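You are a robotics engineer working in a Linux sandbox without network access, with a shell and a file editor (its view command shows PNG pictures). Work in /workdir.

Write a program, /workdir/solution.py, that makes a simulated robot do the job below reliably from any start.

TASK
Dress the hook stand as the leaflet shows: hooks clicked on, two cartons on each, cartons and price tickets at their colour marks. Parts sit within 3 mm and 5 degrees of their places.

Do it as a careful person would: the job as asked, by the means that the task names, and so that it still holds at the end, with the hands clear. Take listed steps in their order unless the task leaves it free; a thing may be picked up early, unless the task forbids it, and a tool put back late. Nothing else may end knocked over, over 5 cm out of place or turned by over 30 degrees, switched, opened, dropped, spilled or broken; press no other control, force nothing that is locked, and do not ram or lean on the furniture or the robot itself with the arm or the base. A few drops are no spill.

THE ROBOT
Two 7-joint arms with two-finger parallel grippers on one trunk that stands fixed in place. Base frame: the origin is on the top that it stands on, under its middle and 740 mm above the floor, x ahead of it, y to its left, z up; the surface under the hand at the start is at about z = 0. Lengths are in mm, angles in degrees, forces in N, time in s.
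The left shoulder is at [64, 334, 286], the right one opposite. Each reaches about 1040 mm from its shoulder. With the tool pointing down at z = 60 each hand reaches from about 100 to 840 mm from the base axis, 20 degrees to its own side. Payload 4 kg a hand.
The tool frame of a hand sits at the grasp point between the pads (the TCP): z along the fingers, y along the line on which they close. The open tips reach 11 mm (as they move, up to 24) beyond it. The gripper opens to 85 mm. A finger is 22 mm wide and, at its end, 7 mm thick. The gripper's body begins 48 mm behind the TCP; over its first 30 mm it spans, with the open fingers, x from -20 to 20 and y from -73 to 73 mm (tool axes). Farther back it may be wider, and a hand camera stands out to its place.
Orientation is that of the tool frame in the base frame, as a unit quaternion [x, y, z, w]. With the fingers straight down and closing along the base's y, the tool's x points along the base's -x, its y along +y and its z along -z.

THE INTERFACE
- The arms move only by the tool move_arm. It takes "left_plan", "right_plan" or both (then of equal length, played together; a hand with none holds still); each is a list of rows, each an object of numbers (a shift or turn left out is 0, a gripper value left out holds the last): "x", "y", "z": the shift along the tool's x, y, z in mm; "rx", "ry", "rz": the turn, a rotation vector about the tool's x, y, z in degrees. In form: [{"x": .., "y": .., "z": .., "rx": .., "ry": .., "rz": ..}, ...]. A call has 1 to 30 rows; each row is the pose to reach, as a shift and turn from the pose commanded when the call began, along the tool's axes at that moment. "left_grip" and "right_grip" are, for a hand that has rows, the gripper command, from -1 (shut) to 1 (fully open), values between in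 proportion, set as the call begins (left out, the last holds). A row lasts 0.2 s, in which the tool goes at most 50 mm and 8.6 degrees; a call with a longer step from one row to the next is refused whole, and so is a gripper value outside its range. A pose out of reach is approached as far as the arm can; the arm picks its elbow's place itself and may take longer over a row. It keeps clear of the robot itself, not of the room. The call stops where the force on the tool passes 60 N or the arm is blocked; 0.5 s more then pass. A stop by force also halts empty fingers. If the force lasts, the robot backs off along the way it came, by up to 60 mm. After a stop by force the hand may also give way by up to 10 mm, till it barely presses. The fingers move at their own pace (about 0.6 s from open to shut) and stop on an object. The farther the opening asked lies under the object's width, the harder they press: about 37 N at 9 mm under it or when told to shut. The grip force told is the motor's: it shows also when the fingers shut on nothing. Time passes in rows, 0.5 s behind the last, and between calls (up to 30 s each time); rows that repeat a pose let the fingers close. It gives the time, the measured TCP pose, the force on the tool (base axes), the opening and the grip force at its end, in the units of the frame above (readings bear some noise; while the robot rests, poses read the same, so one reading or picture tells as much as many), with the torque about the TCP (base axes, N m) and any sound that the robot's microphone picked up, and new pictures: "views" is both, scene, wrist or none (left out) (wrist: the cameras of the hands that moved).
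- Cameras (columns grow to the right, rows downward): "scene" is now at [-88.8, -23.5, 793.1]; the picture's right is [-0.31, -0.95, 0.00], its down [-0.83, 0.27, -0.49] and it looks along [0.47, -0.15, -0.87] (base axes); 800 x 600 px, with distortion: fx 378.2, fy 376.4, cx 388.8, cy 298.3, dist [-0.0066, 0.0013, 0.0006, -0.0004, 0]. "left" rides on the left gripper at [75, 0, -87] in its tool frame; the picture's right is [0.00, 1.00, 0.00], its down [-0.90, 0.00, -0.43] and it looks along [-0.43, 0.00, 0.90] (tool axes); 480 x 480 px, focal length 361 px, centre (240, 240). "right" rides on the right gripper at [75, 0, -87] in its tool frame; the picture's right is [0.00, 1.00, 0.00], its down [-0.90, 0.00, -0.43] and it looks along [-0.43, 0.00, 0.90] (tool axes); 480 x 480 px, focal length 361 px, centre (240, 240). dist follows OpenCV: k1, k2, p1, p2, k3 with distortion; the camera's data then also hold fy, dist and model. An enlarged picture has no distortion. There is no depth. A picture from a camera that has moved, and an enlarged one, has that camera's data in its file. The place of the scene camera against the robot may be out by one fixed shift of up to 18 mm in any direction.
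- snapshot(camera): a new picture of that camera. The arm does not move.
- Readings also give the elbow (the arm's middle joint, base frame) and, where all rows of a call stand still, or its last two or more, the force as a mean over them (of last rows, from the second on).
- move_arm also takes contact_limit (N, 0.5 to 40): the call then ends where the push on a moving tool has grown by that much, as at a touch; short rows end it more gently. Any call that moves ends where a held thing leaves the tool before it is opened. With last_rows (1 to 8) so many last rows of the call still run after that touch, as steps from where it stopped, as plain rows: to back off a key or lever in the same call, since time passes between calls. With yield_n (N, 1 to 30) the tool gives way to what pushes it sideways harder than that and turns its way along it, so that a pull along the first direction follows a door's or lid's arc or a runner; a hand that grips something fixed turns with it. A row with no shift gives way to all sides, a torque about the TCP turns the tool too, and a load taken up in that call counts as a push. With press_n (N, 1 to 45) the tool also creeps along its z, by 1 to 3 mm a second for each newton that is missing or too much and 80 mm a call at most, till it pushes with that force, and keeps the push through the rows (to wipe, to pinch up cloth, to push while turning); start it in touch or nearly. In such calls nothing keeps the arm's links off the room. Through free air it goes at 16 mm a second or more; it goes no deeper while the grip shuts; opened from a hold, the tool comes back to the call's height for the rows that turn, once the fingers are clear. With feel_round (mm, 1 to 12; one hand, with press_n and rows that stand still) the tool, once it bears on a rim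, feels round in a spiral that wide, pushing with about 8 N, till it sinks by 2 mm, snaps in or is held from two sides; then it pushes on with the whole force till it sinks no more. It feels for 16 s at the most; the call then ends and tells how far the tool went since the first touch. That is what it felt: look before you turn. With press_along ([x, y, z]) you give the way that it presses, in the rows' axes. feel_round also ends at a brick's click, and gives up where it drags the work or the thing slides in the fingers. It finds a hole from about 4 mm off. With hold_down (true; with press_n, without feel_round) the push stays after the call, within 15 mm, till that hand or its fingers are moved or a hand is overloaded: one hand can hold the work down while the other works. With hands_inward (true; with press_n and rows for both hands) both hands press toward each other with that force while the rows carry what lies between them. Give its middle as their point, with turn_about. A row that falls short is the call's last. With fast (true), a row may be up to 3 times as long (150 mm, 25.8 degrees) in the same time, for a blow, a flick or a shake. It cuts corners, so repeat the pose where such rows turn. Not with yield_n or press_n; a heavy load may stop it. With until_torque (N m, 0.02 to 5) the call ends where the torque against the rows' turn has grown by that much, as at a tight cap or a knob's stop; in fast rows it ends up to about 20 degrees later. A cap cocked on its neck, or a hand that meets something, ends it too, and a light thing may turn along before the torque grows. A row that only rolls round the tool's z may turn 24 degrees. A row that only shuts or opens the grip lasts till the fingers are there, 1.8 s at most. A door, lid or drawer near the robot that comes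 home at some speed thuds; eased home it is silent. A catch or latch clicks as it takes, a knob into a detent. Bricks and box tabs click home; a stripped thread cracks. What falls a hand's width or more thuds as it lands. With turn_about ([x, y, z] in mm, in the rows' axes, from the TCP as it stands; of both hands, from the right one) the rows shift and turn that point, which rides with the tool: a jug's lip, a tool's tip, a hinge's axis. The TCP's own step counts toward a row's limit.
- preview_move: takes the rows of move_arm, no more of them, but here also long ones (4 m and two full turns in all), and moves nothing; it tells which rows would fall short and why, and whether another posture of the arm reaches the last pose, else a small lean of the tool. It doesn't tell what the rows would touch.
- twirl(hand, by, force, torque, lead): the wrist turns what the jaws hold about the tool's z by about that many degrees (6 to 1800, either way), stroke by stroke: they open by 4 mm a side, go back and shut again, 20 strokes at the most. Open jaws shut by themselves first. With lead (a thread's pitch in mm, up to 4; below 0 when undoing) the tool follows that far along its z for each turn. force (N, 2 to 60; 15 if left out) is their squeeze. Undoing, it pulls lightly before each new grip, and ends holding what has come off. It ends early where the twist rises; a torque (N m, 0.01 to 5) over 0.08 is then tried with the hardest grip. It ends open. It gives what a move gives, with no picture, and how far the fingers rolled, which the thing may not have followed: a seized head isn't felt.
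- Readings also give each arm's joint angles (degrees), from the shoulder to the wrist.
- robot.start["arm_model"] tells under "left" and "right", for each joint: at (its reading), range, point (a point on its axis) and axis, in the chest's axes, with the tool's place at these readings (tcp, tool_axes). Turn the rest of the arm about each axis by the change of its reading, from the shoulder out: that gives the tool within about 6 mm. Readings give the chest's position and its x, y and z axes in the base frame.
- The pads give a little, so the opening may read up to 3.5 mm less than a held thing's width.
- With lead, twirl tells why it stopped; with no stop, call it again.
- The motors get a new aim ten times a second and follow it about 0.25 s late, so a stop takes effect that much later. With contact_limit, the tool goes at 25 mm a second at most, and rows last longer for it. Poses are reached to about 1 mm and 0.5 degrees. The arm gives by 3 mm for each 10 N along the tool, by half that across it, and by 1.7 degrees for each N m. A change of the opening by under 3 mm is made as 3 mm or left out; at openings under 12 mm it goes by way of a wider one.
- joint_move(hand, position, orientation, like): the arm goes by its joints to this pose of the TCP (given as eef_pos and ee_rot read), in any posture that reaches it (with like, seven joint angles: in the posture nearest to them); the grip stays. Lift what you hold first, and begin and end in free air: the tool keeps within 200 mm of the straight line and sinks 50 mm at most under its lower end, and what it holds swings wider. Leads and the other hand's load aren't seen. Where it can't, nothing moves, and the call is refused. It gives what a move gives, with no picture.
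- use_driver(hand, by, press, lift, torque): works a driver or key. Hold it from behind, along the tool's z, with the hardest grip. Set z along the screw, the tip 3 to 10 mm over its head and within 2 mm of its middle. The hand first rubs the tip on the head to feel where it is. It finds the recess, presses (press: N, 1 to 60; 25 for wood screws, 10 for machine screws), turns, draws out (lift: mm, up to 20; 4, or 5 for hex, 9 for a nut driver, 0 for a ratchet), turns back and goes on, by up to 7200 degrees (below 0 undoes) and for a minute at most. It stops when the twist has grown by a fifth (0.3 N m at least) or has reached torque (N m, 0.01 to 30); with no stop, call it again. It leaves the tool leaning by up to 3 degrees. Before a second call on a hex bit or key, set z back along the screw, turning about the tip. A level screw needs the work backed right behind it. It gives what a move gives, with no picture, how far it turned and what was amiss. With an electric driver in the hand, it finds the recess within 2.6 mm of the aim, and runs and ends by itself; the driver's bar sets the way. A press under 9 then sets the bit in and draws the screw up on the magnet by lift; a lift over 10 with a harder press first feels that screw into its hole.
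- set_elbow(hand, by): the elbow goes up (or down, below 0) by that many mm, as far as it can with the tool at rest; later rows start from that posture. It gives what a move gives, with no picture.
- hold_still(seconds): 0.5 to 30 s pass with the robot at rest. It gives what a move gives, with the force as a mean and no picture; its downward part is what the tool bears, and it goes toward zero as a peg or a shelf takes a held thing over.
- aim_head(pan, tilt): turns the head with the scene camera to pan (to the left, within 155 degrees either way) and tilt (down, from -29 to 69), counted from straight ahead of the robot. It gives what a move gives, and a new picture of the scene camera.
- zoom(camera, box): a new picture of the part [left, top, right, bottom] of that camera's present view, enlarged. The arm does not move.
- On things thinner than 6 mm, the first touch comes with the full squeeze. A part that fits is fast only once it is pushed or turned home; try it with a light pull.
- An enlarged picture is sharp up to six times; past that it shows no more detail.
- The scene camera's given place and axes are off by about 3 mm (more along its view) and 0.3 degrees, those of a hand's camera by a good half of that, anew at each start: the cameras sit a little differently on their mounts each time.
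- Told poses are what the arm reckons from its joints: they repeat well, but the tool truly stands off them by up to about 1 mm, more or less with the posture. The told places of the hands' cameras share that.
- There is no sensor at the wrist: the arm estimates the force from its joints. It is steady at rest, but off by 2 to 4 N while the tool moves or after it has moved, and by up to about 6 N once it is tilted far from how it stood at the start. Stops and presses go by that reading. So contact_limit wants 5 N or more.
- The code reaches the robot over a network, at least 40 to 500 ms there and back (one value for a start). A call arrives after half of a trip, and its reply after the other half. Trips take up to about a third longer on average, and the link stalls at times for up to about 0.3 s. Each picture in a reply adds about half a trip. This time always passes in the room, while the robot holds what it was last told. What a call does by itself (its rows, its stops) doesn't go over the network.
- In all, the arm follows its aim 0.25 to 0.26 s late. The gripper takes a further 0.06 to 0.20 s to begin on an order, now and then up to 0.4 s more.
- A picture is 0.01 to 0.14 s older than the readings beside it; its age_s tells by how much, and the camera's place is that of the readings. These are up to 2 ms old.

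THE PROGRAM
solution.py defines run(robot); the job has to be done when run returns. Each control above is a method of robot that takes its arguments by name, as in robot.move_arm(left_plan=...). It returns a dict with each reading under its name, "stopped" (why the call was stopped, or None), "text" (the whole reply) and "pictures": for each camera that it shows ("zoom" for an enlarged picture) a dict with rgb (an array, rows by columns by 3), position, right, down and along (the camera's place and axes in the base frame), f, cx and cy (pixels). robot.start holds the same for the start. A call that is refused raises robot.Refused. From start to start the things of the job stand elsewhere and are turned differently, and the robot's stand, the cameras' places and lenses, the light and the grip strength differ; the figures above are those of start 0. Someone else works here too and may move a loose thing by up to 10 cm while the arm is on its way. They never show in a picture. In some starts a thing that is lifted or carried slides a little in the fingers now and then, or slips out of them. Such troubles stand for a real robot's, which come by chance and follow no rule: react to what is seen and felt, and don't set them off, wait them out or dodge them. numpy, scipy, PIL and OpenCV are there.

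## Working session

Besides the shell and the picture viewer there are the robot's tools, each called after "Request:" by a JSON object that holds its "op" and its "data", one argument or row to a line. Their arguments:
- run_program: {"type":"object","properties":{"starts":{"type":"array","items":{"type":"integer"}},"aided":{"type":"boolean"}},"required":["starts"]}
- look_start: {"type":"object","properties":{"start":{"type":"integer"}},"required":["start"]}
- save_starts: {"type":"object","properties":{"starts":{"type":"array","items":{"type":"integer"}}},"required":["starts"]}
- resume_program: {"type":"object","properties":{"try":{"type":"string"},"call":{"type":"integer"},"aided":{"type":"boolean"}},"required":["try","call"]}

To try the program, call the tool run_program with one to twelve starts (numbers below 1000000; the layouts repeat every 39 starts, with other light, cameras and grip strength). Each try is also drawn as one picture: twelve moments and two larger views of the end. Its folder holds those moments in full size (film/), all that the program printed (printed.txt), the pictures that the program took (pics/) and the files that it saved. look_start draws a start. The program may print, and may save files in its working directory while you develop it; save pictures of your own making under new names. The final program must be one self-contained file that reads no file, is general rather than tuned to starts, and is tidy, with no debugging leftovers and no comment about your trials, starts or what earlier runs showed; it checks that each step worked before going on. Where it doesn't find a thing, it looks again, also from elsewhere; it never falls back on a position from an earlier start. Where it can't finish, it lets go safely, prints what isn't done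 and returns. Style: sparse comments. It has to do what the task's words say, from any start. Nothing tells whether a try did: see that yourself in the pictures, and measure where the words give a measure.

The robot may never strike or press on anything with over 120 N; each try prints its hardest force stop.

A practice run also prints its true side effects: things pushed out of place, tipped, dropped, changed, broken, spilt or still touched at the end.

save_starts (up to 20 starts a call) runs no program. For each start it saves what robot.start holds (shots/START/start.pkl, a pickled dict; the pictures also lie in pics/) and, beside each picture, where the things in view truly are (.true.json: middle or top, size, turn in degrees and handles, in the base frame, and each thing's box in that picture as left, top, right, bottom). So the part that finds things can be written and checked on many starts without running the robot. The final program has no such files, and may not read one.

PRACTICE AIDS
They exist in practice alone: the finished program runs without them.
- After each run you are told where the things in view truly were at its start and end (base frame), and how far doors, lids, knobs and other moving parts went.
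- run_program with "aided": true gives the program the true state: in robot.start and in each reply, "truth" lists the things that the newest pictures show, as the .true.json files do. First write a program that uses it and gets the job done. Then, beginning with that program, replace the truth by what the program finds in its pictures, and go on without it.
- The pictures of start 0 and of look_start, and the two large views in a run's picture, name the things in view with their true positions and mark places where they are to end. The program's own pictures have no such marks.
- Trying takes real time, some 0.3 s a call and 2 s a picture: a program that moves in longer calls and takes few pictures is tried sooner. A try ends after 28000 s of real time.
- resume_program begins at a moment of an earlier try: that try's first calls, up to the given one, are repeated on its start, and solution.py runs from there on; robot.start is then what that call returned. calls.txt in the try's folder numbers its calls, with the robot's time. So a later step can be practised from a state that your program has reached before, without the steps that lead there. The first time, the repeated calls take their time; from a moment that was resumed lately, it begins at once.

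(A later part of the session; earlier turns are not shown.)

```bash
cd /workdir && cat src/e_plan.py
```

```text
# ---------------------------------------------------------------- planning

Hold = namedtuple("Hold", "tool width cost")
Job = namedtuple("Job", "name step shape paint goal near")
Descent = namedtuple("Descent", "ease opening way")
Plan = namedtuple("Plan", "action part worth X hold descent spot", defaults=[None] * 5)
LAYER = 100.0
RELEASE = {HOOK: 12.0, CARTON: 9.0, TICKET: 9.0}
HOOK_LET_GO = 12.0
ARCS = sorted(itertools.product((0, 30, 70, 120, 180, 260), (0, 60, -60, 130, -130, 220, -220), (3.0, 0.4)),
              key=lambda arc: arc[0] + 0.4 * abs(arc[1]) - 15 * arc[2])


def holds(shape, width, centre, depth, leans, best=None, turn=0.0, cost=0.0, about=np.eye(4)):
    """Tool poses in a part's frame with the tips `depth` beyond the centre and the camera on either side."""
    balls, found = hand_balls(width + 6), []
    for lean, back in itertools.product(leans, (0, 1)):
        tool = about @ pose(*centre, yaw=turn, pitch=lean, roll=180) @ pose(z=depth - tip_reach(width), yaw=180 * back)
        if shape.solid.clearance(carry(tool, balls[:, :3]), balls[:, 3]) > 1:
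            found.append(Hold(tool, width, cost if best is None else cost + abs(lean - best) / 5 + 4 * back))
    return found


def flat_holds(leans, best=None, width=50, roll=0):
    """For a ticket that lies on its face: the fingers' lower corners reach down to what it lies on."""
    found = []
    for lean in leans:
        sine, cosine = math.sin(math.radians(lean)), math.cos(math.radians(lean))
        z = np.clip(17 * cosine / 0.6, -14, 14) - 11 * sine * np.clip(cosine / 0.6, -1, 1)
        found += holds(TICKET, width, (11 * abs(cosine) - 1.7, 0, z), 0, [lean], best, cost=6, about=pose(z=19, roll=roll))
    return found


def loop_holds(leans):
    """For a hook with no room round its clip: by the loop, the fingers' lower corners down on the table."""
    return [hold for s, lean in itertools.product((35, 55), leans)
            for hold in holds(HOOK, 20, carry(LOOP, (s, 0, 11 * abs(math.sin(math.radians(lean))) - WIRE)), 0, [lean - WIRE_SLOPE])]


ROUND = np.arange(-180, 180, 4.0)
FITTING = {HOOK: holds(HOOK, 30, (1.2, 0, 24), 3.7, np.arange(-5, 45, 2.5), 20),
           CARTON: holds(CARTON, 54, (1, 0, 60), 12, np.arange(15, 46, 2.5), 20)
           + holds(CARTON, 54, (3, 0, 54), 6, np.arange(35, 53, 2.5), 45, cost=7),
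           TICKET: holds(TICKET, 50, (0, 0, 31), 7.8, np.arange(17.5, 56, 2.5), 30)}
FLAT = flat_holds(np.arange(35, 56, 2.5), 47.5)
ANY = {HOOK: [*holds(HOOK, 30, (0, 0, 20), 4, ROUND), *holds(HOOK, 14.3, (0, 0, 22), 4, ROUND, turn=90),
              *loop_holds((25, 32, 39, 46, -25, -32))],
       CARTON: [*holds(CARTON, 54, (0, 0, 58), 12, ROUND), *holds(CARTON, 54, (0, 0, 50), 1, ROUND),
                *holds(CARTON, 22, (0, 0, 56), 12, ROUND, turn=90)],
       TICKET: [*holds(TICKET, 50, (0, 0, 31), 7.8, ROUND),
                *(hold for y in (-14, 0, 14) for hold in holds(TICKET, 3, (0, y, 32), 8, ROUND, turn=90))]}
ANY_FLAT = flat_holds(np.arange(40, 141, 5)) + flat_holds(np.arange(40, 141, 5), width=38, roll=90)
DRAG_GAP = 6.0


def any_holds(shape, X):
    return [hold for hold in (ANY_FLAT if lies_flat(shape, X) else ANY[shape]) if (X @ hold.tool)[2, 2] < -0.3]


def presses(shape, X, front):
    """Holds in which the finger tips merely bear on top of a part, at its middle or toward its near edge."""
    middle, solid, balls = carry(X, shape.middle), Boxes(shape.solid.at(X)), hand_balls(DRAG_GAP)
    spots = middle + [(x, y, 0) for x, y in itertools.product(range(-51, 52, 3), repeat=2)]
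    tops = np.array([solid.heights(spots + shift) for shift in ((0, 0, 0), (3, 0, 0), (-3, 0, 0), (0, 3, 0), (0, -3, 0))])
    spots[:, 2] = tops[0]
    spots = spots[tops.min(0) > tops.max(0).clip(0) - 2.5]
    for out, side in itertools.product((0, 12, 25, 200) if len(spots) else (), front + np.arange(0, 360, 15)):
        spot = spots[np.linalg.norm((spots - pose(*middle, side)[:3] @ (out, 0, 0, 1))[:, :2], axis=1).argmin()]
        for lean, back in itertools.product((10, 25, 35, 45, 50, 55), (0, 180)):
            tool = pose(*spot, side, lean, 180) @ pose(-10.5, 0, -tip_reach(DRAG_GAP), back)
            if solid.clearance(carry(tool, balls[:, :3]), balls[:, 3]) > -2:
                yield Hold(inv(X) @ tool, 0.0, 0.0)


def hanging(x, y):
    """A carton that hangs by its eye this far out on a seated hook."""
    top = carry(LOOP, (0, 0, WIRE))[2] + (x - LOOP[0, 3]) * math.tan(math.radians(WIRE_SLOPE))
    return pose(x, y, HOOK_SEAT + top - EYE_TOP)


def jobs_for(colours):
    """The leaflet's steps: each part's goal on the stand, and the pose from which it is fitted."""
    stations = list(zip(STATIONS, colours))
    jobs = [Job(f"hook at the {colour} mark", 0, HOOK, "metal", pose(0, y, HOOK_SEAT), pose(0, y, HOOK_SEAT + 35))
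            for y, colour in stations]
    for step, x, row in zip((1, 2), CARTON_X, ("back", "front")):
        jobs += [Job(f"{row} {colour} carton", step, CARTON, colour, hanging(x, y), raised(hanging(HOOK_TIP + 16, y), 3.5))
                 for y, colour in stations]
    return jobs + [Job(f"{colour} ticket", 3, TICKET, colour, pose(SLOT_X, y, PLATE), pose(SLOT_X, y, SLOT_TOP + 9))
                   for y, colour in stations]


def load_balls(shape, in_hand):
    return np.column_stack([carry(in_hand, shape.hull), np.full(len(shape.hull), 2.0)])


def lowest(tools, balls):
    return (carry(tools, balls[:, :3])[..., 2] - balls[:, 3]).min(-1)


def hover(tool, balls, margin=15.0):
    """The tool straight above this pose, clear of the parts on the table."""
    return raised(tool, max(LAYER + margin - lowest(tool, balls), 50))


def poses_along(way, step=15.0):
    return np.array([way[0], *(M for A, B in zip(way, way[1:]) for M in line(A, B, step))])


class Planner:
    """Finds poses and ways that keep the arm, the hand and its load clear of everything known."""

    def __init__(self, reach, world, without=()):
        self.reach, self.world, self.without = reach, world, without
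        self.obstacles = Boxes([*world.obstacles(without), TABLE])
        self.tall = Boxes(HEAD_POLE + world.room + world.strangers + STAND.solid.at(world.stand))

    def gap(self, tools, balls):
        tools = np.reshape(tools, (-1, 4, 4))
        return min(self.obstacles.clearance(carry(tools, balls[:, :3]), balls[:, 3]),
                   self.tall.clearance(self.reach.links(tools), 50.0))

    def arc(self, A, B, balls, loaded, options=ARCS):
        """The lowest clear arc from A to B, above all that may stand on the table, also where the hand cuts its corners;
        if that can be, not close round the shoulder, and with a load not near the top's edge."""
        ends = np.array([A, B])
        room = min(2.0, self.reach.room(ends) - 1)
        floor = min(LAYER + 5, lowest(ends, balls).min() - 3)
        inside = min(120.0, self.world.depth_on_top(ends[:, :3, 3]).min()) - 10 if loaded else -math.inf
        lean = min(-2.0, self.reach.lean(ends) - 4)
        tight = [self.gap(end, balls) - 2 for end in ends]

        def is_clear(poses):
            away = np.linalg.norm(poses[:, None, :3, 3] - ends[:, :3, 3], axis=2)
            return all(self.gap(M, balls) > margin for M, margin in zip(poses, np.minimum(20.0, (tight + 0.1 * away).min(1))))

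        best, least = None, math.inf
        for rise, bulge, slope in options:
            way = self.reach.arc(A, B, ends[:, 2, 3].max() + rise, slope, bulge)
            fault = max(lean - self.reach.lean(way), (inside - self.world.depth_on_top(way[:, :3, 3]).min()) / 4, 0.0)
            if fault < least - 2 * (fault > 0) and self.reach.room(way) > room and lowest(way, balls).min() > floor and is_clear(way):
                rows = [A, *paced([A, *way], STRIDE, self.reach), B]
                if is_clear(np.array([between(P, Q, 0.5) for P, Q in zip(rows, rows[2:])])):
                    best, least = way, fault
            if not least:
                break
        return best

    def route(self, A, B, balls, loaded, came_from, detour=False):
        """One arc from A to B; or else arcs by way of a pose high before the shoulder, or of where the hand came from."""
        stops = [A, B, self.reach.home, came_from, raised(A, 90), raised(B, 90)]
        arc = functools.cache(lambda i, j: self.arc(stops[i], stops[j], balls, loaded))
        for by in [(), (2,), (3,), (4, 5), (3, 2), (4, 2, 5)][detour:]:
            pairs = list(zip((0, *by), (*by, 1)))
            if (all(self.gap(stops[i], balls) > 10 and (i == 3 or self.reach.room(stops[i]) > 0) for i in by)
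                    and all(arc(*pair) is not None for pair in pairs)):
                return [arc(*pair) for pair in pairs]
        return self.feel_out(A, B, balls, loaded)

    def feel_out(self, A, B, balls, loaded):
        """Grow plain arcs from both ends toward poses picked at random, until they meet."""
        chance, trees = np.random.default_rng(0), ([(A, [])], [(B, [])])
        direct = self.reach.arc(A, B, max(A[2, 3], B[2, 3]), 0.4, 0.0)
        for _ in range(1500):
            stray = chance.uniform((-220, -220, -60, -30, -30, -60), (220, 220, 220, 30, 30, 60)) * chance.uniform(0.2, 1)
            M = moved(direct[int(chance.beta(0.5, 0.5) * (len(direct) - 1))] @ twist([0, 0, 0, *stray[3:]]), stray[:3])
            if self.reach.room(M) < 2 or self.reach.lean(M) < -10 or lowest(M, balls) < LAYER + 8 or self.gap(M, balls) < 12:
                continue
            for tree in trees:
                for near, arcs in sorted(tree, key=lambda node: np.dot(apart(node[0], M), (1, 3)) + 60 * len(node[1]))[:2]:
                    way = self.arc(near, M, balls, loaded, [(0, 0, 0.4), (0, 0, 3.0)])
                    if way is not None:
                        tree.append((M, [*arcs, np.array([near, *way])]))
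                        break
            if trees[0][-1][0] is trees[1][-1][0]:
                return trees[0][-1][1] + [way[::-1] for way in trees[1][-1][1][::-1]]
        raise Trouble("there is no clear way")

    def descent(self, tool, width, load, extras=(22, 16, 10)):
        """How easily (up to 8; impossible below 1) the hand gets to this pose and takes the load away,
        with the opening and the way out: straight up, or first back along the fingers or level."""
        best = Descent(-math.inf, 0.0, None)
        snug = min(0.0, self.obstacles.clearance(carry(tool, load[:, :3]), load[:, 3])) - 1.5
        back, flat = -tool[:3, 2], -unit(tool[:3, 2] * (1, 1, 0))
        exits = [(0, None), (14, 60 * back), (14, 130 * back), (14, 60 * flat), (14, 120 * flat), (3, 90 * back)]
        for (lift, retreat), extra in itertools.product(exits, extras):
            balls = hand_balls(min(width + extra, FULL_GAP))
            ease = min(self.reach.room(tool) + 1, 8.0)
            ease = min(ease, self.gap(tool, balls)) if ease > 1 else ease
            if ease < -8:
                break
            if ease <= max(best.ease, 0):
                continue
            way = [tool] if retreat is None else [tool, raised(tool, lift), moved(raised(tool, lift), retreat)]
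            way.append(hover(way[-1], balls))
            poses = poses_along(way)
            ease = min(ease, self.reach.room(poses) + 1, self.gap(poses, balls))
            ease *= (0.8 + 0.2 * extra / extras[0]) * (1 if retreat is None else 0.9)
            if ease > best.ease and self.obstacles.clearance(carry(poses, load[:, :3]), load[:, 3]) > snug:
                best = Descent(ease, width + extra, way)
            if best.ease > 5:
                break
        return best

    def taking(self, shape, X, hold, **how):
        return self.descent(X @ hold.tool, hold.width, load_balls(shape, inv(hold.tool)), **how)

    def pressing(self, X, hold):
        return self.descent(X @ hold.tool, 0.0, hand_balls(0)[:1], (DRAG_GAP,))

    def gate(self, job, tool):
        """The tool above the job's place, with the part clear of the whole stand."""
        return raised(self.world.stand @ job.near @ tool, RAIL_TOP + 25 - job.near[2, 3])

    def fitting(self, job, hold):
        """How easily the hand brings a part to its place and lets go."""
        S = self.world.stand
        near, goal = S @ job.near @ hold.tool, raised(S @ job.goal @ hold.tool, HOOK_LET_GO * (job.shape is HOOK))
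        way = poses_along([self.gate(job, hold.tool), near, goal], 25)
        room = min(self.reach.room(way), 8.0)
        return room if room < 0 else min(room, 3 * self.gap(way, hand_balls(hold.width + RELEASE[job.shape])))

    def direct(self, part, X, job):
        """The best hold by which a part that lies at X goes straight to its place."""
        shape, best = part.shape, None
        for hold in sorted(FLAT if lies_flat(shape, X) else FITTING[shape], key=lambda h: h.cost):
            if best is not None and best.worth > 24 - hold.cost:
                break
            for Y in (X @ twin for twin in shape.twins):
                descent = self.taking(shape, Y, hold)
                fitting = self.fitting(job, hold) if descent.ease > 2.2 else 0
                worth = 2 * descent.ease + fitting - hold.cost
                if fitting > 2 and (best is None or worth > best.worth):
                    best = Plan("fit", part, worth, Y, hold, descent)
        return best

    def free_spots(self, near):
        """Bare places with room round them, the handiest first."""
        world, cells = self.world, GRID[::2, ::2].reshape(-1, 3)
        bare = cv2.erode(world.bare, np.ones((3, 3)))[::2, ::2].ravel() > 0
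        out = np.linalg.norm((cells - self.reach.shoulder)[:, :2], axis=1)
        cells = cells[bare & (world.depth_on_top(cells) > 100) & (out > 250) & (out < 620)]
        things = world.obstacles(self.without)
        cost = [np.linalg.norm(cell - near) / 15 + abs(np.linalg.norm((cell - self.reach.shoulder)[:2]) - 420) / 8
                + max(self.reach.shoulder[0] - cell[0], 0) / 3 - things.clearance(cell[None] + (0, 0, 30), 50.0)
                for cell in cells]
        return cells[np.argsort(cost)[:25]]

    def goes_on(self, part, X, job):
        """Whether a part that lies at X is easily taken to its place, or else stood upright."""
        shape = part.shape
        if X[2, 2] > 0.9 or lies_flat(shape, X):
            plan = self.direct(part, X, job)
            return plan is not None and plan.worth > (16 if X[2, 2] > 0.9 else 4)
        return any(self.taking(shape, X, hold).ease > 3.5 for hold in ANY[shape]
                   if hold.tool[2, 2] < -0.6 and (X @ hold.tool)[2, 2] < -0.5)

    def parking(self, part, hold, rest, spots, job):
        """Where the part, so held, can be set down on this side; with a job, so that it goes on from there."""
        if (rest @ hold.tool)[2, 2] > -0.6 or lowest(rest @ hold.tool, hand_balls(hold.width)) < -1.5:
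            return None
        places = (pose(*cell, yaw + heading(self.world.stand)) @ rest
                  for cell, yaw in itertools.product(spots, (0, 25, -25, 180, 155, -155, 50, -50, 90, -90, 130, -130)))
        room = (Y for Y in places if self.taking(part.shape, raised(Y, 8), hold, extras=(14,)).ease > 5)
        return next((Y for Y in itertools.islice(room, 30) if not job or self.goes_on(part, Y, job)), None)

    def shifting(self, part, job):
        """A hold by which the part can be set down elsewhere, upright if that can be, and so be taken anew."""
        shape, X = part.shape, part.X
        takes = [(self.taking(shape, X, hold), hold) for hold in any_holds(shape, X)]
        takes = sorted((take for take in takes if take[0].ease > 1),
                       key=lambda take: 3 * (X @ take[1].tool)[2, 2] - take[0].ease)
        spots = self.free_spots(part.middle) if takes else ()
        for onward, rest in itertools.product((job, None) if job else (None,), shape.rests):
            for descent, hold in [take for take in takes if (rest @ take[1].tool)[2, 2] < -0.6][:4]:
                spot = self.parking(part, hold, rest, spots, onward)
                if spot is not None:
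                    cost = (14 if rest[2, 2] > 0.9 else 24) + 10 * (onward is not job)
                    return Plan("shift", part, 2 * descent.ease - cost, X, hold, descent, spot)
        return None

    def room_at(self, tools, balls):
        room = self.reach.room(tools) + 1
        return room - 30 if room < 1 else min(room, self.gap(tools, balls))

    def dragging(self, part):
        """A way to draw a part that can't be gripped, under the finger tips, to where there is more room for the hand."""
        world, shape, X, middle, balls = self.world, part.shape, part.X, part.middle, hand_balls(DRAG_GAP)
        front, on_plate = heading(world.stand), world.on_plate(middle)
        grips = any_holds(shape, X)[::1 if shape is TICKET else 3]
        tips = [hold for hold in presses(shape, X, front) if self.room_at(X @ hold.tool, balls) > 1.2]
        snug = min(2.0, self.obstacles.clearance(carry(raised(X, 4), shape.hull), 0.0) - 0.5)

        def room(Y):
            hand = max((self.room_at(Y @ hold.tool, hand_balls(hold.width + 16)) for hold in grips), default=-12)
            return np.clip(hand, -12, 4) + 0.1 * self.obstacles.clearance(carry(Y, shape.middle[None]) + (0, 0, 85), 0.0)

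        ways, now = [], room(X)
        for x, y, turn in itertools.product(range(-90, 91, 15), (0, 25, -25, 55, -55), (0, 25, -25, 50, -50, 75, -75)):
            way = poses_along([X, pose(*middle, front) @ pose(x, y, 0, turn - front) @ moved(X, -middle)], 10)
            end = carry(way[-1], shape.middle)
            if (tips and world.on_plate(end, -10 if on_plate else 10) == on_plate and world.depth_on_top(end) > 50
                    and self.obstacles.clearance(carry(way, shape.hull) + (0, 0, 4), 0.0) > snug):
                ways.append((room(way[-1]) - now - math.hypot(x, y) / 60 - abs(turn) / 40, way))
        for gain, way in sorted((item for item in ways if item[0] > 0.7), key=lambda item: -item[0])[:80]:
            for hold in tips[::1 + len(tips) // 100]:
                if self.room_at(way[-1] @ hold.tool, balls) > 1 and self.room_at(way @ hold.tool, balls) > 1:
                    there, back = (self.pressing(Y, hold) for Y in (X, way[-1]))
                    if min(there.ease, back.ease) > 0.8:
                        return Plan("drag", part, gain - 60, X, hold, there, way[-1])
        return None
```

```bash
cd /workdir && sed -n 1,400p src/f_work.py
```

```text
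# ---------------------------------------------------------------- looking about

def head_search(robot):
    """The head's view and the stand in it; the head turns if the stand isn't in sight."""
    picture, (pan, tilt) = robot.start["pictures"]["scene"], robot.start["head pan, tilt"]
    for turn in (0, 25, -25, 55, -55):
        if turn:
            picture = robot.aim_head(pan=float(pan + turn), tilt=float(tilt))["pictures"]["scene"]
        view = View(picture, camera_of(picture))
        result = find_stand(view, itertools.product(range(160, 520, 110), range(-440, 441, 110)))
        if result.support > 0.5:
            return view, level(result.X, 0.0)
    raise Trouble("the stand is not in sight")


class Scout:
    """Takes the nearer arm about the table and keeps the world up to date with what its camera sees."""

    def __init__(self, robot):
        head, stand = head_search(robot)
        self.arm, self.other = sorted((Arm(robot, side) for side in ("left", "right")),
                                      key=lambda arm: np.linalg.norm(arm.reach.shoulder - stand[:3, 3]))
        self.world = World(stand, self.arm.reach.shoulder, self.other.reach.shoulder)
        self.world.chart(head)
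        self.load, self.in_hand = None, np.eye(4)
        self.came_from = self.arm.tool

    def planner(self, *without):
        return Planner(self.arm.reach, self.world, (self.load, *without))

    def make_room(self):
        x, y, _ = self.other.reach.shoulder
        self.other.fold(pose(x + 400, y, 1020, pitch=-110, roll=180))

    def balls(self, opening=None):
        """The hand as it is and as it is about to open or shut, with its load."""
        balls = [hand_balls(gap) for gap in {round(self.arm.gap), round(self.arm.gap if opening is None else opening)}]
        return np.vstack(balls + ([load_balls(self.load.shape, self.in_hand)] if self.load else []))

    def travel(self, B, opening=None):
        """Go to B by a clear way and take a picture there; if the arm can't follow that way, by another."""
        arm = self.arm
        for detour in (False, True):
            arm.straighten()
            arcs = self.planner().route(arm.tool, B, self.balls(opening), bool(self.load), self.came_from, detour)
            self.came_from = arm.aim = arm.tool
            with contextlib.suppress(OutOfReach):
                arm.fly(arcs, opening)
                note("travel", len(arcs), six(arm.tool), np.round(apart(arm.tool, B), 1), arm.read("joint angles").round())
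                if max(apart(arm.tool, B)) < 6:
                    return arm.view
        raise Trouble("the arm falls short")

    def viewpoints(self, target, distance, sides, slants):
        planner, reach, balls = self.planner(), self.arm.reach, self.balls(None if self.load else FULL_GAP)
        for side, slant in itertools.product(sides, slants):
            B = looking(target, distance, side, slant)
            if reach.room(B) > 4 and reach.lean(B) > -14 and lowest(B, balls) > LAYER + 15 and planner.gap(B, balls) > 18:
                yield B

    def go_to_any(self, poses):
        for B in poses:
            with contextlib.suppress(Trouble):
                return self.travel(B, None if self.load else FULL_GAP)
        return None

    def view_of(self, target, distance, sides, slants):
        """A picture from the first of these viewpoints that the hand gets to."""
        if self.go_to_any(self.viewpoints(target, distance, sides, slants)) is None:
            raise Trouble("there is no place to look from")
        return self.arm.view

    def calibrate(self):
        """Three views of the stand give its place, the camera's seat on the hand and the order of the colours."""
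        arm, world = self.arm, self.world
        for _ in range(3):
            S = world.stand
            sides = heading(S) + np.array([-65, 0, 65]) * np.sign(-arm.reach.shoulder[1])
            views = [self.view_of(carry(S, (70, 0, 40)), 430, side + np.array([0, 25, -25, 50, -50]), (30, 20, 40, 10))
                     for side in sides]
            told = views[0].camera
            result = fit(STAND, "stand", S, views, (20, 20, 0.1, 0.02, 0.02, 3), 12, mount=(2, 2, 3, 0.2, 0.2, 0.2))
            shown, count = world.marks(views, result.X)
            world.colours = [COLOURS[i] for i in shown.argmax(1)]
            note("calibrate", six(result.X), np.round(result[1:], 2), world.colours, shown.max(1).round(), count)
            if result.support > 0.75 and len(set(world.colours)) == len(COLOURS) and all(shown.max(1) > 0.6 * count):
                arm.trim = arm.trim @ inv(told) @ views[0].camera
                world.set_stand(level(result.X, 0.0))
                return views
            self.seek_stand(arm.view)
        raise Trouble("the stand and its marks can't be made out")

    def seek_stand(self, view):
        x, y, _ = carry(self.world.stand, STAND.middle)
        result = find_stand(view, itertools.product((x - 60, x + 60), (y - 60, y + 60)))
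        note("seek stand", None if result.X is None else six(result.X), np.round(result[1:], 2))
        if result.support > 0.6:
            self.world.set_stand(level(result.X, 0.0))

    def sight_stand(self, reach=3.0):
        """Measure the stand in the newest picture; false if it isn't where it was."""
        world, view = self.world, self.arm.view
        result = world.measure_stand(view, reach)
        shown, count = world.marks([view], result.X)
        astray = sum(row.sum() - row[COLOURS.index(colour)] for row, colour in zip(shown, world.colours))
        note("stand", six(result.X), np.round(result[1:], 2), round(astray), count.sum())
        if result.support < 0.64 and result.seen > 30 or astray > max(5, 0.3 * count.sum()):
            return False
        if result.seen > 70:
            world.set_stand(level(result.X, np.clip(result.X[2, 3], -2, 2)))
        return True

    def find_stand_again(self):
        for side in (0, 50, -50):
            S = self.world.stand
            view = self.view_of(carry(S, (60, 0, 40)), 520, (heading(S) + side, heading(S)), (15, 25, 5, 35))
            if not self.sight_stand():
                self.seek_stand(view)
            if self.sight_stand():
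                return
        raise Trouble("the stand can't be found")

    def stand_has_moved(self):
        """Whether the newest picture, taken for something else, plainly shows the stand out of its place."""
        result = self.world.measure_stand(self.arm.view, 3.0)
        note("  stand?", np.round(result[1:], 2)) if result.seen > 200 and result.support < 0.6 else None
        return result.seen > 200 and result.support < 0.53

    def notice(self):
        self.world.check(self.arm.view, [self.load])
        self.world.search([self.arm.view], [self.load])

    def scan(self, views):
        views.append(self.arm.view)
        self.world.check(views[-1])
        self.world.search(views[-6:])
        self.world.chart(views[-1])
        if self.stand_has_moved():
            self.find_stand_again()

    def hunt(self, wanted, limit, views=()):
        """While `wanted()` lists parts, study what may be one of them, or else look over the likeliest places."""
        views = list(views)
        for _ in range(limit):
            parts = wanted()
            if not parts:
                break
            hint = self.world.lead(parts)
            if hint is None:
                self.sweep(parts, views)
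            else:
                self.study(hint, views)

    def sweep(self, parts, views):
        world, shoulder = self.world, self.arm.reach.shoulder
        want = world.likely(parts) * (np.linalg.norm(CELLS - shoulder, axis=1) < 900)

        def worth(B):
            view = self.arm.foresee(B)
            novel = min((np.linalg.norm(view.eye - old.eye) / 250 for old in views), default=1.0)
            return want[world.in_sight(view)].sum() * (0.3 + 0.7 * min(novel, 1.0))

        target = CELLS[cv2.GaussianBlur(want.reshape(GRID.shape[:2]), (0, 0), 4).argmax()] + (0, 0, 20)
        sides = math.degrees(math.atan2(*(target - shoulder)[1::-1])) + np.array([0, 45, -45, 90, -90])
        poses = [B for distance in (430, 500) for B in self.viewpoints(target, distance, sides, (10, 30, 50, -10, -30))]
        for part in parts:
            part.unsearched[np.linalg.norm(CELLS - target, axis=1) < 120] *= 0.5
        if self.go_to_any(sorted(poses, key=worth, reverse=True)[:3]):
            note("sweep", target.round(), len(world.known()))
            self.scan(views)

    def study(self, hint, views):
        """Look at a patch closely and aslant from several sides, until it is made out or proves to be nothing."""
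        world, spot, close, count = self.world, hint.spot, [], len(self.world.missing(hint.paint))
        screens = Boxes(world.screens())
        for part in world.missing(hint.paint):
            part.unstudied[np.linalg.norm((CELLS - spot)[:, :2], axis=1) < 70] *= 0.02

        def worth(tool):
            view = self.arm.foresee(tool)
            clear = view.shows(spot + CORNERS * (20, 20, 10), screens).mean()
            return clear * min(55, *(parallax([view, old], spot) for old in close), 99) - apart(tool, self.arm.tool)[1] / 20

        for _ in range(5):
            poses = sorted(self.viewpoints(spot, 330, range(0, 360, 30), (45, 30, 10, -20, -40, 60)), key=worth, reverse=True)
            if not self.go_to_any(poses[:4]):
                return
            close.append(self.arm.view)
            self.scan(views)
            if len(world.missing(hint.paint)) < count:
                return
            cloud, corner, spot, size = world.carve(close + [hint.view] * (len(close) < 2), hint.paint, spot)
            note("study", hint.paint, spot.round(), size)
            if size < 15 or len(close) > 2 and world.make_out(close, hint.paint, cloud, corner, spot):
                return

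    def survey(self):
        """Find the hooks, the cartons and the rack of tickets."""
        world = self.world
        views = self.calibrate()
        for n, view in enumerate(views, 1):
            world.search(views[n:] + views[:n])
            world.chart(view)

        def wanted():
            racked = any(part.shape is TICKET for part in world.known())
            return [part for part in world.parts if part.X is None and not (racked and part.shape is TICKET)]

        self.hunt(wanted, 10, views)


# ---------------------------------------------------------------- the work

CARTON_SQUEEZE = 5.5
SWING = 1.2
SWUNG = pose(*CARTON.middle, pitch=-0.85) @ pose(*-CARTON.middle)
PRESSER = pose(-1, 0, 28, pitch=20, roll=180) @ pose(-11, 0, -tip_reach(0))
LOOSE = (3, 3, 1.5, 3, 2, 3)
SETTLED = {HOOK: LOOSE, CARTON: (3, 3, 0.4, 0.7, 0.3, 3), TICKET: (1, 1.5, 1.5, 1, 2, 1)}
SLIDES = sorted(itertools.product(range(0, 31, 6), range(-72, 73, 12)), key=lambda s: s[0] + abs(s[1]))


class Dresser(Scout):
    def __init__(self, robot):
        super().__init__(robot)
        self.jobs, self.trail, self.presses = [], [], Counter()
        self.glimpse, self.shaken = None, False

    def left(self):
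        return [job for job in self.jobs if not any(part.job is job for part in self.world.parts)]

    def dress(self):
        """Do the steps in their order; within a step, the job that has been tried least."""
        self.make_room()
        self.survey()
        self.jobs, tries = jobs_for(self.world.colours), Counter()
        while self.left():
            step = self.left()[0].step
            job = min((job for job in self.left() if job.step == step), key=lambda job: tries[job.name] // 2)
            tries[job.name] += 1
            if tries[job.name] > 8:
                raise Trouble(f"the {job.name} can't be fitted")
            note("=====", job.name)
            try:
                self.do(job)
            except Trouble as trouble:
                note("TROUBLE", trouble)
                self.back_out(job)
            if self.load:
                self.put_aside(job)
            if "pop" in self.arm.heard:
                self.doubt_hook(self.arm.heard.pop("pop"))
            if self.shaken or job.step > 0 and all(other.step > job.step for other in self.left()):
                self.inspect()

    def doubt_hook(self, spot):
        """The hook nearest to this spot has come unclicked."""
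        hooks = [part for part in self.world.parts if part.shape is HOOK and part.job]
        for hook in sorted(hooks, key=lambda hook: np.linalg.norm(hook.middle - spot))[:1]:
            hook.job, self.shaken = None, bool(self.hung())

    def stand_clear(self):
        """End with nothing in the fingers and the hand well above everything."""
        with contextlib.suppress(Trouble):
            self.retrace()
            if self.load:
                self.put_aside(None)
        with contextlib.suppress(Trouble):
            if lowest(self.arm.tool, self.balls()) < RAIL_TOP + 40:
                self.travel(raised(self.arm.tool, RAIL_TOP + 50 - lowest(self.arm.tool, self.balls())))

    def do(self, job):
        """Shift, drag or clear the way until the part can be fitted, and fit it."""
        for _ in range(8):
            plan = self.choose(job)
            note("plan", plan.action, plan.part.paint, six(plan.part.X), plan.worth and round(plan.worth, 1), plan.hold and six(plan.hold.tool)[3:], plan.descent and (plan.descent.opening, len(plan.descent.way)), None if plan.spot is None else six(plan.spot))
            if plan.action == "press":
                self.travel(raised(self.world.stand @ job.goal @ PRESSER, 70), 0.0)
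                return self.press_home(plan.part, job)
            if plan.action == "drag":
                self.drag(plan)
            elif plan.action == "unhang":
                self.unhang(plan)
            elif plan.action == "shift":
                self.take(plan)
                self.lift()
                self.set_down(plan.spot)
            elif self.left()[0].step < job.step:
                return None
            elif plan.part.shape is CARTON and plan.part.on_stand is not None:
                self.take(plan)
                self.arm.go(self.arm.aim, look=True)
                self.sight_load(SLIDES[:1])
                return self.settle(job)
            else:
                self.take(plan)
                self.lift()
                return self.place(job)

    def place(self, job):
        """Fit the part in the hand; when that goes wrong and it is still held, draw back and try again."""
        for nudge in (0.0, 1.0, -1.0):
            self.check_hold(job)
            try:
                self.approach(job)
                return {HOOK: self.clip_on, CARTON: self.hang, TICKET: self.slot_in}[job.shape](job, nudge)
            except Trouble as trouble:
                note("trouble", trouble)
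                self.back_out(job)
                self.glimpse = None
                if not self.load:
                    return

    def choose(self, job):
        world = self.world
        if job.step == 1:
            own = self.hung(job.goal[1, 3], 30)
            beside = [part for part in self.hung(job.goal[1, 3], 130) if part not in own and part.on_stand[0, 3] > np.mean(CARTON_X)]
            for part in own:
                part.job = None
            if own[:-1] + beside:
                return self.unhanging(own[:-1] + beside)
        kind = [p for p in world.parts if p.shape is job.shape and p.paint == job.paint and p.job is None]
        missing = [part for part in kind if part.X is None]
        if any(part.last_seen is not None for part in missing) or missing == kind:
            self.hunt(lambda: missing if all(part.X is None for part in missing) else [], 10)
        kind = [part for part in kind if part.X is not None]
        if not kind:
            raise Trouble("the part can't be found")
        kind = [part for part in kind if part.on_stand is not None and abs(part.on_stand[1, 3] - job.goal[1, 3]) < 30] or kind
        for part in kind:
            if part.shape is HOOK and HOOK.differs(part.X, world.stand @ job.goal) < 9:
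                return Plan("press", part)
        kind = [part for part in kind if world.on_plate(part.middle)] or kind
        too_early = self.left()[0].step < job.step and world.on_plate(kind[0].middle)
        plans = [] if too_early else list(filter(None, (self.planner(part).direct(part, part.X, job) for part in kind)))
        loose = [part for part in kind if part not in self.hung()]
        if not any(plan.worth > 10 for plan in plans):
            plans += filter(None, (self.planner(part).shifting(part, job) for part in loose))
        plans = plans or self.clearing(loose, job) or list(filter(None, (self.planner(part).dragging(part) for part in loose)))
        if plans:
            return max(plans, key=lambda plan: plan.worth)
        over = [other for other in self.hung() if other not in kind and world.on_plate(kind[0].middle, 20)
                and np.linalg.norm((other.middle - kind[0].middle)[:2]) < 130]
        if over:
            return self.unhanging(sorted(over, key=lambda other: abs(carry(inv(other.X), kind[0].middle)[1]) // 43))
        for part in kind:
            part.forget()
        raise Trouble("there is no way to take the part")

    def clearing(self, parts, job):
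        """Plans to shift a loose neighbour that stands in the way."""
        plans = []
        for part, other in itertools.product(parts, self.world.known(parts)):
            if other.on_stand is None and np.linalg.norm(other.middle - part.middle) < 160:
                planner = self.planner(part, other)
                if planner.direct(part, part.X, job) or planner.shifting(part, job):
                    plans += filter(None, [self.planner(other).shifting(other, None)])
        return plans

    def hung(self, y=0.0, within=math.inf):
        """The cartons that hang about this place along the rail, the foremost first."""
        cartons = [part for part in self.world.known() if part.shape is CARTON and part.on_stand is not None]
        return sorted((part for part in cartons if abs(part.on_stand[1, 3] - y) < within), key=lambda part: -part.on_stand[0, 3])

    def job_at(self, carton):
        return min((job for job in self.jobs if job.shape is CARTON), key=lambda job: apart(job.goal, carton.on_stand)[0])

    def unhanging(self, cartons):
        """A plan to take off the first of these cartons that has none before it and that the hand gets at."""
        for part in cartons:
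            if part is self.hung(part.on_stand[1, 3], 30)[0]:
                plan = self.planner(part).direct(part, part.X, self.job_at(part))
                if plan:
                    return plan._replace(action="unhang")
        raise Trouble("the carton that is in the way can't be taken off")

    def work(self, *legs, **how):
        """Move among things; the way is kept, to back out by it."""
        self.trail.append(self.arm.aim)
        return self.arm.go(*legs, **how)

    def retrace(self):
        while self.trail:
            self.arm.go(self.trail[-1], step=15)
            self.trail.pop()

    def back_out(self, job):
        """Back to free air. A part that has left the fingers is looked for at its place, else it counts as lost."""
        arm, where = self.arm, self.arm.tool @ self.in_hand
        for _ in range(3):
            with contextlib.suppress(Trouble):
                arm.wait()
                self.retrace()
                break
        self.trail = []
        if self.load and not arm.holding():
            part, self.load = self.load, None
            part.forget()
            part.last_seen = where[:3, 3] * (1, 1, 0)
```

```bash
cd /workdir && sed -n 400,810p src/f_work.py
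```

```text
            part.last_seen = where[:3, 3] * (1, 1, 0)
            note("dropped", part.last_seen.round())
            self.shaken |= self.world.on_plate(part.last_seen, 120) and bool(self.hung())
            with contextlib.suppress(Trouble):
                if job and part.shape is job.shape and apart(where, self.world.stand @ job.goal)[0] < 90:
                    self.view_of(carry(self.world.stand @ job.goal, part.shape.middle), 300, [heading(self.world.stand)], (35, 45, 25))
                    self.examine(part, job)

    def confirm(self, part, X, top, opening):
        """Measure a part from the pose `top` above its hold or, if it isn't seen well from there, from elsewhere."""
        arm, world = self.arm, self.world
        screens = Boxes(world.screens([part]))

        def shown(tool):
            view = arm.foresee(tool)
            return min(0.6, view.shows(carry(X, part.shape.hull), screens).mean()) * shows_face(view, part.shape, X)

        if shown(top) > 0.55:
            self.travel(top, opening)
        else:
            sides = math.degrees(math.atan2(*(top @ CAMERA - X)[1::-1, 3])) + np.array([0, 40, -40, 90, -90, 180])
            poses = sorted(self.viewpoints(part.middle, 330, sides, (25, 40, 10, 55)), key=shown, reverse=True)
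            if not self.go_to_any(poses[:4]):
                raise Trouble("there is no place to look from")
        if self.stand_has_moved():
            self.find_stand_again()
            raise Trouble("the stand has been moved")
        self.notice()
        if part.X is None:
            raise Trouble("the part has gone")
        result = world.measure(part, part.X, [arm.view], 3.0)
        note("  part", six(result.X), np.round(result[1:], 2), round(part.shape.differs(X, result.X), 1))
        if not is_likely(result, part.shape):
            part.forget()
            raise Trouble("the part is not as it seemed")
        part.X = result.X
        return min((part.X @ twin for twin in part.shape.twins), key=lambda Y: apart(X, Y)[1])

    def reach_for(self, plan):
        """Look at the part once more and go down to its hold; tells its pose."""
        arm, part, hold, X, descent = self.arm, plan.part, plan.hold, plan.X, plan.descent
        for _ in range(3):
            before, X = X, self.confirm(part, X, descent.way[-1], descent.opening)
            shift, planner = part.shape.differs(before, X), self.planner(part)
            descent = planner.taking(part.shape, X, hold) if hold.width else planner.pressing(X, hold)
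            if descent.ease < 0.3:
                raise Trouble("there is no room for the hand")
            if shift < 10:
                break
        else:
            raise Trouble("the part doesn't stay in its place")
        tool, *way, top = descent.way
        if max(apart(arm.tool, top)) > 15:
            self.travel(top, descent.opening)
        elif abs(descent.opening - arm.gap) > 3 or shift > 3:
            arm.go(top, opening=descent.opening)
        self.trail = [top]
        for M in way[::-1] + [tool] * (hold.width > 0):
            first = between(arm.aim, M, min(1.0, 25 / max(apart(arm.aim, M)[0], 1)))
            if arm.go(first, M, touch=8) and apart(arm.tool, M)[0] > 2:
                part.forget()
                raise Trouble("the hand met something")
            self.trail.append(M)
        return X

    def take(self, plan):
        arm, part, hold = self.arm, plan.part, plan.hold
        self.reach_for(plan)
        tool, opening = self.trail.pop(), arm.gap
        arm.fingers(hold.width - CARTON_SQUEEZE if part.shape is CARTON else 0.0)
        if part.shape is TICKET and arm.gap > hold.width + 0.4:
            arm.fingers(arm.gap + 6)
            arm.fingers(0.0)
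        note("  gap", arm.gap, arm.read("finger_force"), np.round(apart(arm.tool, tool), 1))
        if not arm.holding() or abs(arm.gap - hold.width) > 4:
            arm.fingers(opening)
            part.forget()
            raise Trouble("the grip missed")
        self.load, self.in_hand, self.glimpse, part.on_stand, part.job = part, inv(hold.tool), None, None, None

    def drag(self, plan):
        arm, part, hold = self.arm, plan.part, plan.hold
        X = self.reach_for(plan)
        goal = plan.spot @ inv(plan.X) @ X
        if not arm.go(raised(X @ hold.tool, 2), raised(X @ hold.tool, -5), touch=6) or (arm.tool - X @ hold.tool)[2, 3] > 4:
            part.forget()
            raise Trouble("the finger tips did not come to bear on the part")
        start = raised(arm.aim, -1.0)
        note("  bear", six(inv(X @ hold.tool) @ arm.tool), arm.read("force"))
        arm.go(start, line(start, goal @ inv(X) @ start, 5, 3), step=5)
        note("  drawn", arm.read("force"))
        part.X, part.on_stand, part.spread = goal, None, LEANING
        self.trail = (self.planner(part).pressing(goal, hold).way or [None, *self.trail[::-1]])[:0:-1]
        self.retrace()
        part.forget()

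    def unhang(self, plan):
        arm, job, x = self.arm, self.job_at(plan.part), plan.part.on_stand[0, 3]
        self.take(plan)
        arm.go(arm.aim, look=True)
        self.sight_load(SLIDES[:1])
        self.trail = [self.planner().gate(job, inv(self.in_hand))]
        if arm.go(self.bring(raised(hanging(x, job.goal[1, 3]), 3.5)), self.bring(job.near), touch=6):
            self.trail = []
            part = self.let_go(job)
            self.withdraw(45, 35)
            self.examine(part, job)
            raise Trouble("the carton won't come off")
        self.retrace()
        self.put_aside(job)

    def lift(self):
        arm = self.arm
        if arm.go(between(arm.aim, self.trail[-1], min(1.0, 14 / apart(arm.aim, self.trail[-1])[0])), touch=14):
            arm.fingers(arm.gap + 10)
            self.load = None
            raise Trouble("the part is stuck")
        self.trail[0] = raised(self.trail[0], max(0.0, LAYER + 30 - lowest(self.trail[0], self.balls())))
        arm.go(*self.trail[::-1], step=30, look=True)
        self.trail = []
        self.sight_load()

    def lies_as_before(self):
        """Whether the print on the part in the hand is where the camera saw it last."""
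        if self.arm.gap < 1.2:
            raise Trouble("the part has left the fingers")
        if self.glimpse is None or self.load.shape is HOOK:
            return False
        return same_print(self.glimpse[0], self.arm.view, self.load.shape.drawn.at(self.glimpse[1])[0])

    def sight_load(self, slides=SLIDES):
        """Measure how the part lies in the fingers."""
        arm, part, view, still = self.arm, self.load, self.arm.view, self.lies_as_before()
        tool, squeeze = view.camera @ inv(arm.mount), np.eye(4)
        pads, before = tool @ pose(z=tip_reach(arm.gap) - 6), tool @ self.in_hand
        round_it = {"blocks": Boxes(self.world.screens([part])), "alike": self.world.alike(part)}
        closing = np.abs(self.in_hand[1, :3]).argmax()
        spread, reach = np.array([4, 4, 4, *[3 if part.shape is TICKET and closing else 0.7] * 3]), 4.0
        spread[[closing, closing + 3]] = 1.5, 6
        if still:
            spread, reach = np.minimum(spread, 0.3), 2.0
        if part.shape is CARTON:
            squeeze[closing, closing] = min(1.0, arm.gap / (2 * CARTON.solid.halves[0, closing]))
        fits = []
        for sink, pitch in slides[:1] if still else slides:
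            X = raised(pads @ pose(pitch=pitch) @ inv(pads) @ before, -sink)
            fits.append(fit(part.shape, part.paint, X @ squeeze, [view], spread, reach, frame(pads[:3, 3], X[:3, :3]), **round_it))
            if fits[-1].support > 0.85 and fits[-1].fill > 0.5 and fits[-1].seen > 45:
                break
        best = max(fits, key=lambda result: merit(result) + 0.08 * (result is fits[0]) - 5 / (result.seen + 1))
        X = best.X @ inv(squeeze)
        note("  load", still, six(inv(before) @ X), np.round(best[1:], 2), len(fits))
        if not is_likely(best, part.shape):
            self.glimpse = None
            raise Trouble("the part can't be made out in the hand")
        part.X, self.in_hand, self.glimpse = X, inv(tool) @ X, (view, X)

    def hold(self):
        return Hold(inv(self.in_hand), round(self.arm.gap), 0.0)

    def bring(self, on_stand):
        return self.world.stand @ on_stand @ inv(self.in_hand)

    def check_hold(self, job):
        if self.planner().fitting(job, self.hold()) < 1:
            raise Trouble("the part can't be fitted as it is held")

    def approach(self, job):
        """Bring the part before its place, and line it up by the camera."""
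        self.travel(self.planner().gate(job, inv(self.in_hand)))
        self.sight_load()
        if not self.sight_stand(7.0):
            self.find_stand_again()
            raise Trouble("the stand has been moved")
        self.notice()
        self.check_hold(job)
        self.work(self.bring(job.near), step=25, look=True)
        self.line_up(job.near)

    def line_up(self, on_stand):
        """Close to the stand: see that the part hasn't slid, and correct its pose."""
        for _ in range(4):
            if self.load.shape is HOOK:
                self.sight_load()
            elif not self.lies_as_before():
                before = self.in_hand
                self.sight_load(SLIDES[:1])
                if self.load.shape.differs(before, self.in_hand) > 2.5:
                    raise Trouble("the part has slid")
            self.load.X = self.arm.tool @ self.in_hand
            if not self.sight_stand():
                raise Trouble("the stand is not where it was")
            error = self.load.shape.differs(self.load.X, self.world.stand @ on_stand)
            note("  line up", six(inv(self.world.stand @ on_stand) @ self.load.X), round(error, 1))
            if error < 2.5:
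                return
            if self.arm.go(self.bring(on_stand), touch=6, look=True):
                raise Trouble("the part met something")
        raise Trouble("the part won't line up")

    def let_go(self, job):
        part = self.load
        self.arm.fingers(self.arm.gap + RELEASE[part.shape] + (part.shape is CARTON))
        part.X, part.on_stand = self.world.stand @ job.goal, job.goal
        self.load, self.trail = None, []
        return part

    def clip_on(self, job, nudge):
        arm, shift = self.arm, pose(0.6 * nudge)
        if self.work(self.bring(raised(job.near @ shift, -2)), self.bring(raised(job.goal @ shift, HOOK_LET_GO)), touch=7):
            raise Trouble("the hook caught on the rail")
        part = self.let_go(job)
        arm.go(raised(arm.aim, 45), step=15)
        self.press_home(part, job)

    def press_home(self, part, job):
        """Push the clip down with shut fingers until it clicks."""
        arm, world = self.arm, self.world
        arm.go(raised(world.stand @ job.goal @ PRESSER, 25), opening=0, look=True)
        self.examine(part, job)
        if part.X is None or HOOK.differs(part.on_stand, job.goal) > 9:
            raise Trouble("the hook doesn't sit on the rail")
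        presser = world.stand @ job.goal @ PRESSER
        arm.heard.pop("snap", None)
        for force in (24, 34):
            self.work(raised(presser, 6), raised(presser, -force / 2), touch=force)
            note("  press", six(inv(presser) @ arm.tool), arm.read("force"), list(arm.heard))
            self.retrace()
            self.presses[job.name] += HOOK.differs(part.on_stand, job.goal) < 2.5
            if "snap" in arm.heard or self.presses[job.name] > 3:
                part.job, part.on_stand, part.X = job, job.goal, world.stand @ job.goal
                return arm.go(raised(presser, 50), opening=60)
        raise Trouble("the hook did not click")

    def hang(self, job, nudge):
        shift = pose(z=nudge)
        if self.work(self.bring(job.near @ shift @ pose(-2)), self.bring(self.threaded(job) @ shift), touch=6, look=True):
            raise Trouble("the carton caught on the hook")
        self.settle(job)

    @staticmethod
    def threaded(job):
        """Let go, a carton swings forward a little, as it bears on the sloping wire."""
        return job.goal @ pose(-SWING, 0, 3.5)

    def settle(self, job):
        arm, threaded = self.arm, self.threaded(job)
        self.line_up(threaded)
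        arm.go(self.bring(threaded), self.bring(raised(threaded, -3.7)), step=2)
        part = self.let_go(job)
        self.withdraw(45, 35)
        self.accept(part, job)

    def slot_in(self, job, nudge):
        """Lower the ticket; where it meets the slot's rim, try a little farther back and forward."""
        arm = self.arm
        self.trail.append(arm.aim)
        for shift in (-0.8, -1.6, 0.0, -2.4, 0.8):
            goal = job.goal @ pose(shift, yaw=2 * nudge)
            arm.go(self.bring(raised(goal, 13)), self.bring(raised(goal, -0.5)), touch=10)
            height = (inv(self.world.stand @ job.goal) @ arm.tool @ self.in_hand)[2, 3]
            note("  slot", shift, round(height, 1), arm.read("force"))
            if height < 3:
                break
            arm.go(raised(arm.aim, 5))
        else:
            raise Trouble("the ticket caught on its slot")
        part = self.let_go(job)
        self.withdraw(30, 70)
        self.accept(part, job)

    def withdraw(self, back, up):
        clear = self.arm.aim @ pose(z=-back)
        self.trail = [raised(clear, up), clear]
        self.arm.go(clear, raised(clear, up), step=15, look=True)
        self.trail = []

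    def set_down(self, spot):
        arm, part = self.arm, self.load
        self.travel(hover(spot @ inv(self.in_hand), self.balls(), 30))
        self.sight_load()
        self.notice()
        tool = spot @ inv(self.in_hand)
        if self.planner().taking(part.shape, raised(spot, 8), self.hold(), extras=(14,)).ease < 1:
            raise Trouble("there is no room to set the part down")
        self.work(raised(tool, arm.aim[2, 3] - tool[2, 3] - 15), raised(tool, 15), step=20)
        arm.go(raised(tool, -0.3), touch=6)
        self.release(spot)

    def release(self, X):
        arm, part = self.arm, self.load
        arm.fingers(min(arm.gap + 14, FULL_GAP))
        part.X, part.spread, self.load = X, RESTING, None
        arm.go(raised(arm.aim, 35), step=10)
        arm.go(self.trail[0], look=True)
        self.trail = []
        self.notice()

    def put_aside(self, job):
        """Set the held part down on a free place: properly if it can be made out, else by touch."""
        part = self.load
        spots = self.planner().free_spots(self.arm.tool[:3, 3])
        ways = [functools.partial(self.park, spots, onward, rest) for onward in (job, None) for rest in part.shape.rests]
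        for way in ways + [functools.partial(self.lay_down, cell) for cell in (*spots[:4], None)]:
            try:
                way()
            except Trouble as trouble:
                note("aside", trouble)
                self.back_out(job)
            if not self.load:
                return
        raise Trouble("there is nowhere to set the part down")

    def park(self, spots, job, rest):
        job = job if job and job.shape is self.load.shape else None
        spot = self.planner().parking(self.load, self.hold(), rest, spots, job)
        if spot is not None:
            self.set_down(spot)

    def lay_down(self, cell):
        """Lower the part until it touches, at this place or else where the hand is."""
        arm, part = self.arm, self.load
        if cell is not None:
            self.travel(moved(arm.tool, cell + (0, 0, 220) - arm.tool[:3, 3]))
        if self.world.depth_on_top(arm.tool[:3, 3]) < 50:
            raise Trouble("the hand is not over the top")
        self.work(raised(arm.aim, -lowest(arm.aim, hand_balls(arm.gap))), touch=6)
        self.release(arm.tool @ self.in_hand)
        part.forget()

    def examine(self, part, job, views=None):
        """Measure a part at or near its place on the stand; if it isn't there, it counts as lost."""
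        world, y = self.world, job.goal[1, 3]
        part.X = world.stand @ job.goal
        if views is None:
            self.sight_stand()
        starts = {HOOK: [job.goal @ pose(0, 0, z, pitch=pitch) for z in (8, 14, 20) for pitch in (0, 15)],
                  CARTON: [hanging(x, y) for x in range(14, int(HOOK_TIP), 6)],
                  TICKET: [job.goal @ pose(0, 0, z, roll=roll) for z in (0, 4, 9) for roll in (0, 8, -8)]}[part.shape]
        taken = [other.X for other in world.known([part]) if other.on_stand is not None and other.shape is part.shape]
        fits = []
        settled = job.goal @ SWUNG if part.shape is CARTON else job.goal
        for start, spread in [(settled, SETTLED[part.shape]), *((start, LOOSE) for start in starts)]:
            fits.append(world.measure(part, world.stand @ start, views or [self.arm.view], 3.5, spread))
            if any(part.shape.differs(other, fits[-1].X) < 19 for other in taken):
                fits.pop()
            elif fits[-1].support > 0.8 and fits[-1].fill > 0.5:
                break
        best = max(fits, key=lambda result: merit(result) + 0.08 * (result is fits[0]), default=Fit(None, 0.0, 0, 0.0))
        note("  examine", job.name, None if best.X is None else six(inv(world.stand @ job.goal) @ best.X), np.round(best[1:], 2), len(fits))
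        if not is_likely(best, part.shape) or best is not fits[0] and best.support < 0.65 or not world.can_be(part.shape, best.X):
            part.forget()
        else:
            part.X, part.on_stand, part.spread = best.X, inv(world.stand) @ best.X, LOOSE

    def accept(self, part, job, views=None):
        """Count the job as done if the part sits right (a ticket can't sit too low). A measure from one picture,
        or of a half hidden carton, is trusted less."""
        self.examine(part, job, views)
        part.job = None
        if part.X is not None:
            sunk = max(0.0, (job.goal - part.on_stand)[2, 3]) if part.shape is TICKET else 0.0
            distance, angle = apart(raised(part.on_stand, sunk), job.goal, part.shape.middle)
            note("  off", np.round(carry(part.on_stand, part.shape.middle) - carry(job.goal, part.shape.middle), 1), round(angle, 1))
            hidden = part.shape is CARTON and self.hung(part.on_stand[1, 3], 30)[0] is not part
            if max(distance / 2.6, angle / 4.3) < (2 if not views else 1.5 if hidden else 1):
                part.job = job

    def look_over(self, ys, distance):
        """Three views of the stand from the front, aimed at these places along it."""
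        views = []
        for y, side, slant in zip(ys, (-25, 0, 25), (50, 20, 50)):
            S = self.world.stand
            with contextlib.suppress(Trouble):
                views.append(self.view_of(carry(S, (60, y, 90)), distance, heading(S) + np.array([side, 0]), (slant, 35, 20)))
                if not self.sight_stand(5.0):
                    self.find_stand_again()
                    views = [self.arm.view]
                self.notice()
        return views

    def inspect(self):
        """Measure the cartons and tickets; those that don't sit right, also at a closer look, are to be done again."""
        done, self.shaken = [(part, part.job) for part in self.world.parts if part.job and part.shape is not HOOK], False
        for ys, distance in [((-100, 0, 100), 370), *(((y, y, y), 300) for y in STATIONS)]:
            doubted = [(part, job) for part, job in done if distance > 300 or not part.job and job.goal[1, 3] == ys[0]]
            views = self.look_over(ys, distance) if doubted else []
            for part, job in doubted if views else ():
                self.accept(part, job, views)


def run(robot):
    try:
        dresser = Dresser(robot)
    except (Trouble, robot.Refused) as trouble:
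        print(f"Nothing is done: {trouble}.")
        return
    try:
        dresser.dress()
    except Trouble as trouble:
        print(f"Stopped: {trouble}.")
    finally:
        dresser.stand_clear()
    undone = [job.name for job in dresser.left()] if dresser.jobs else ["all of it"]
    print(f"Not done: {', '.join(undone)}." if undone else "The stand is dressed.")
```

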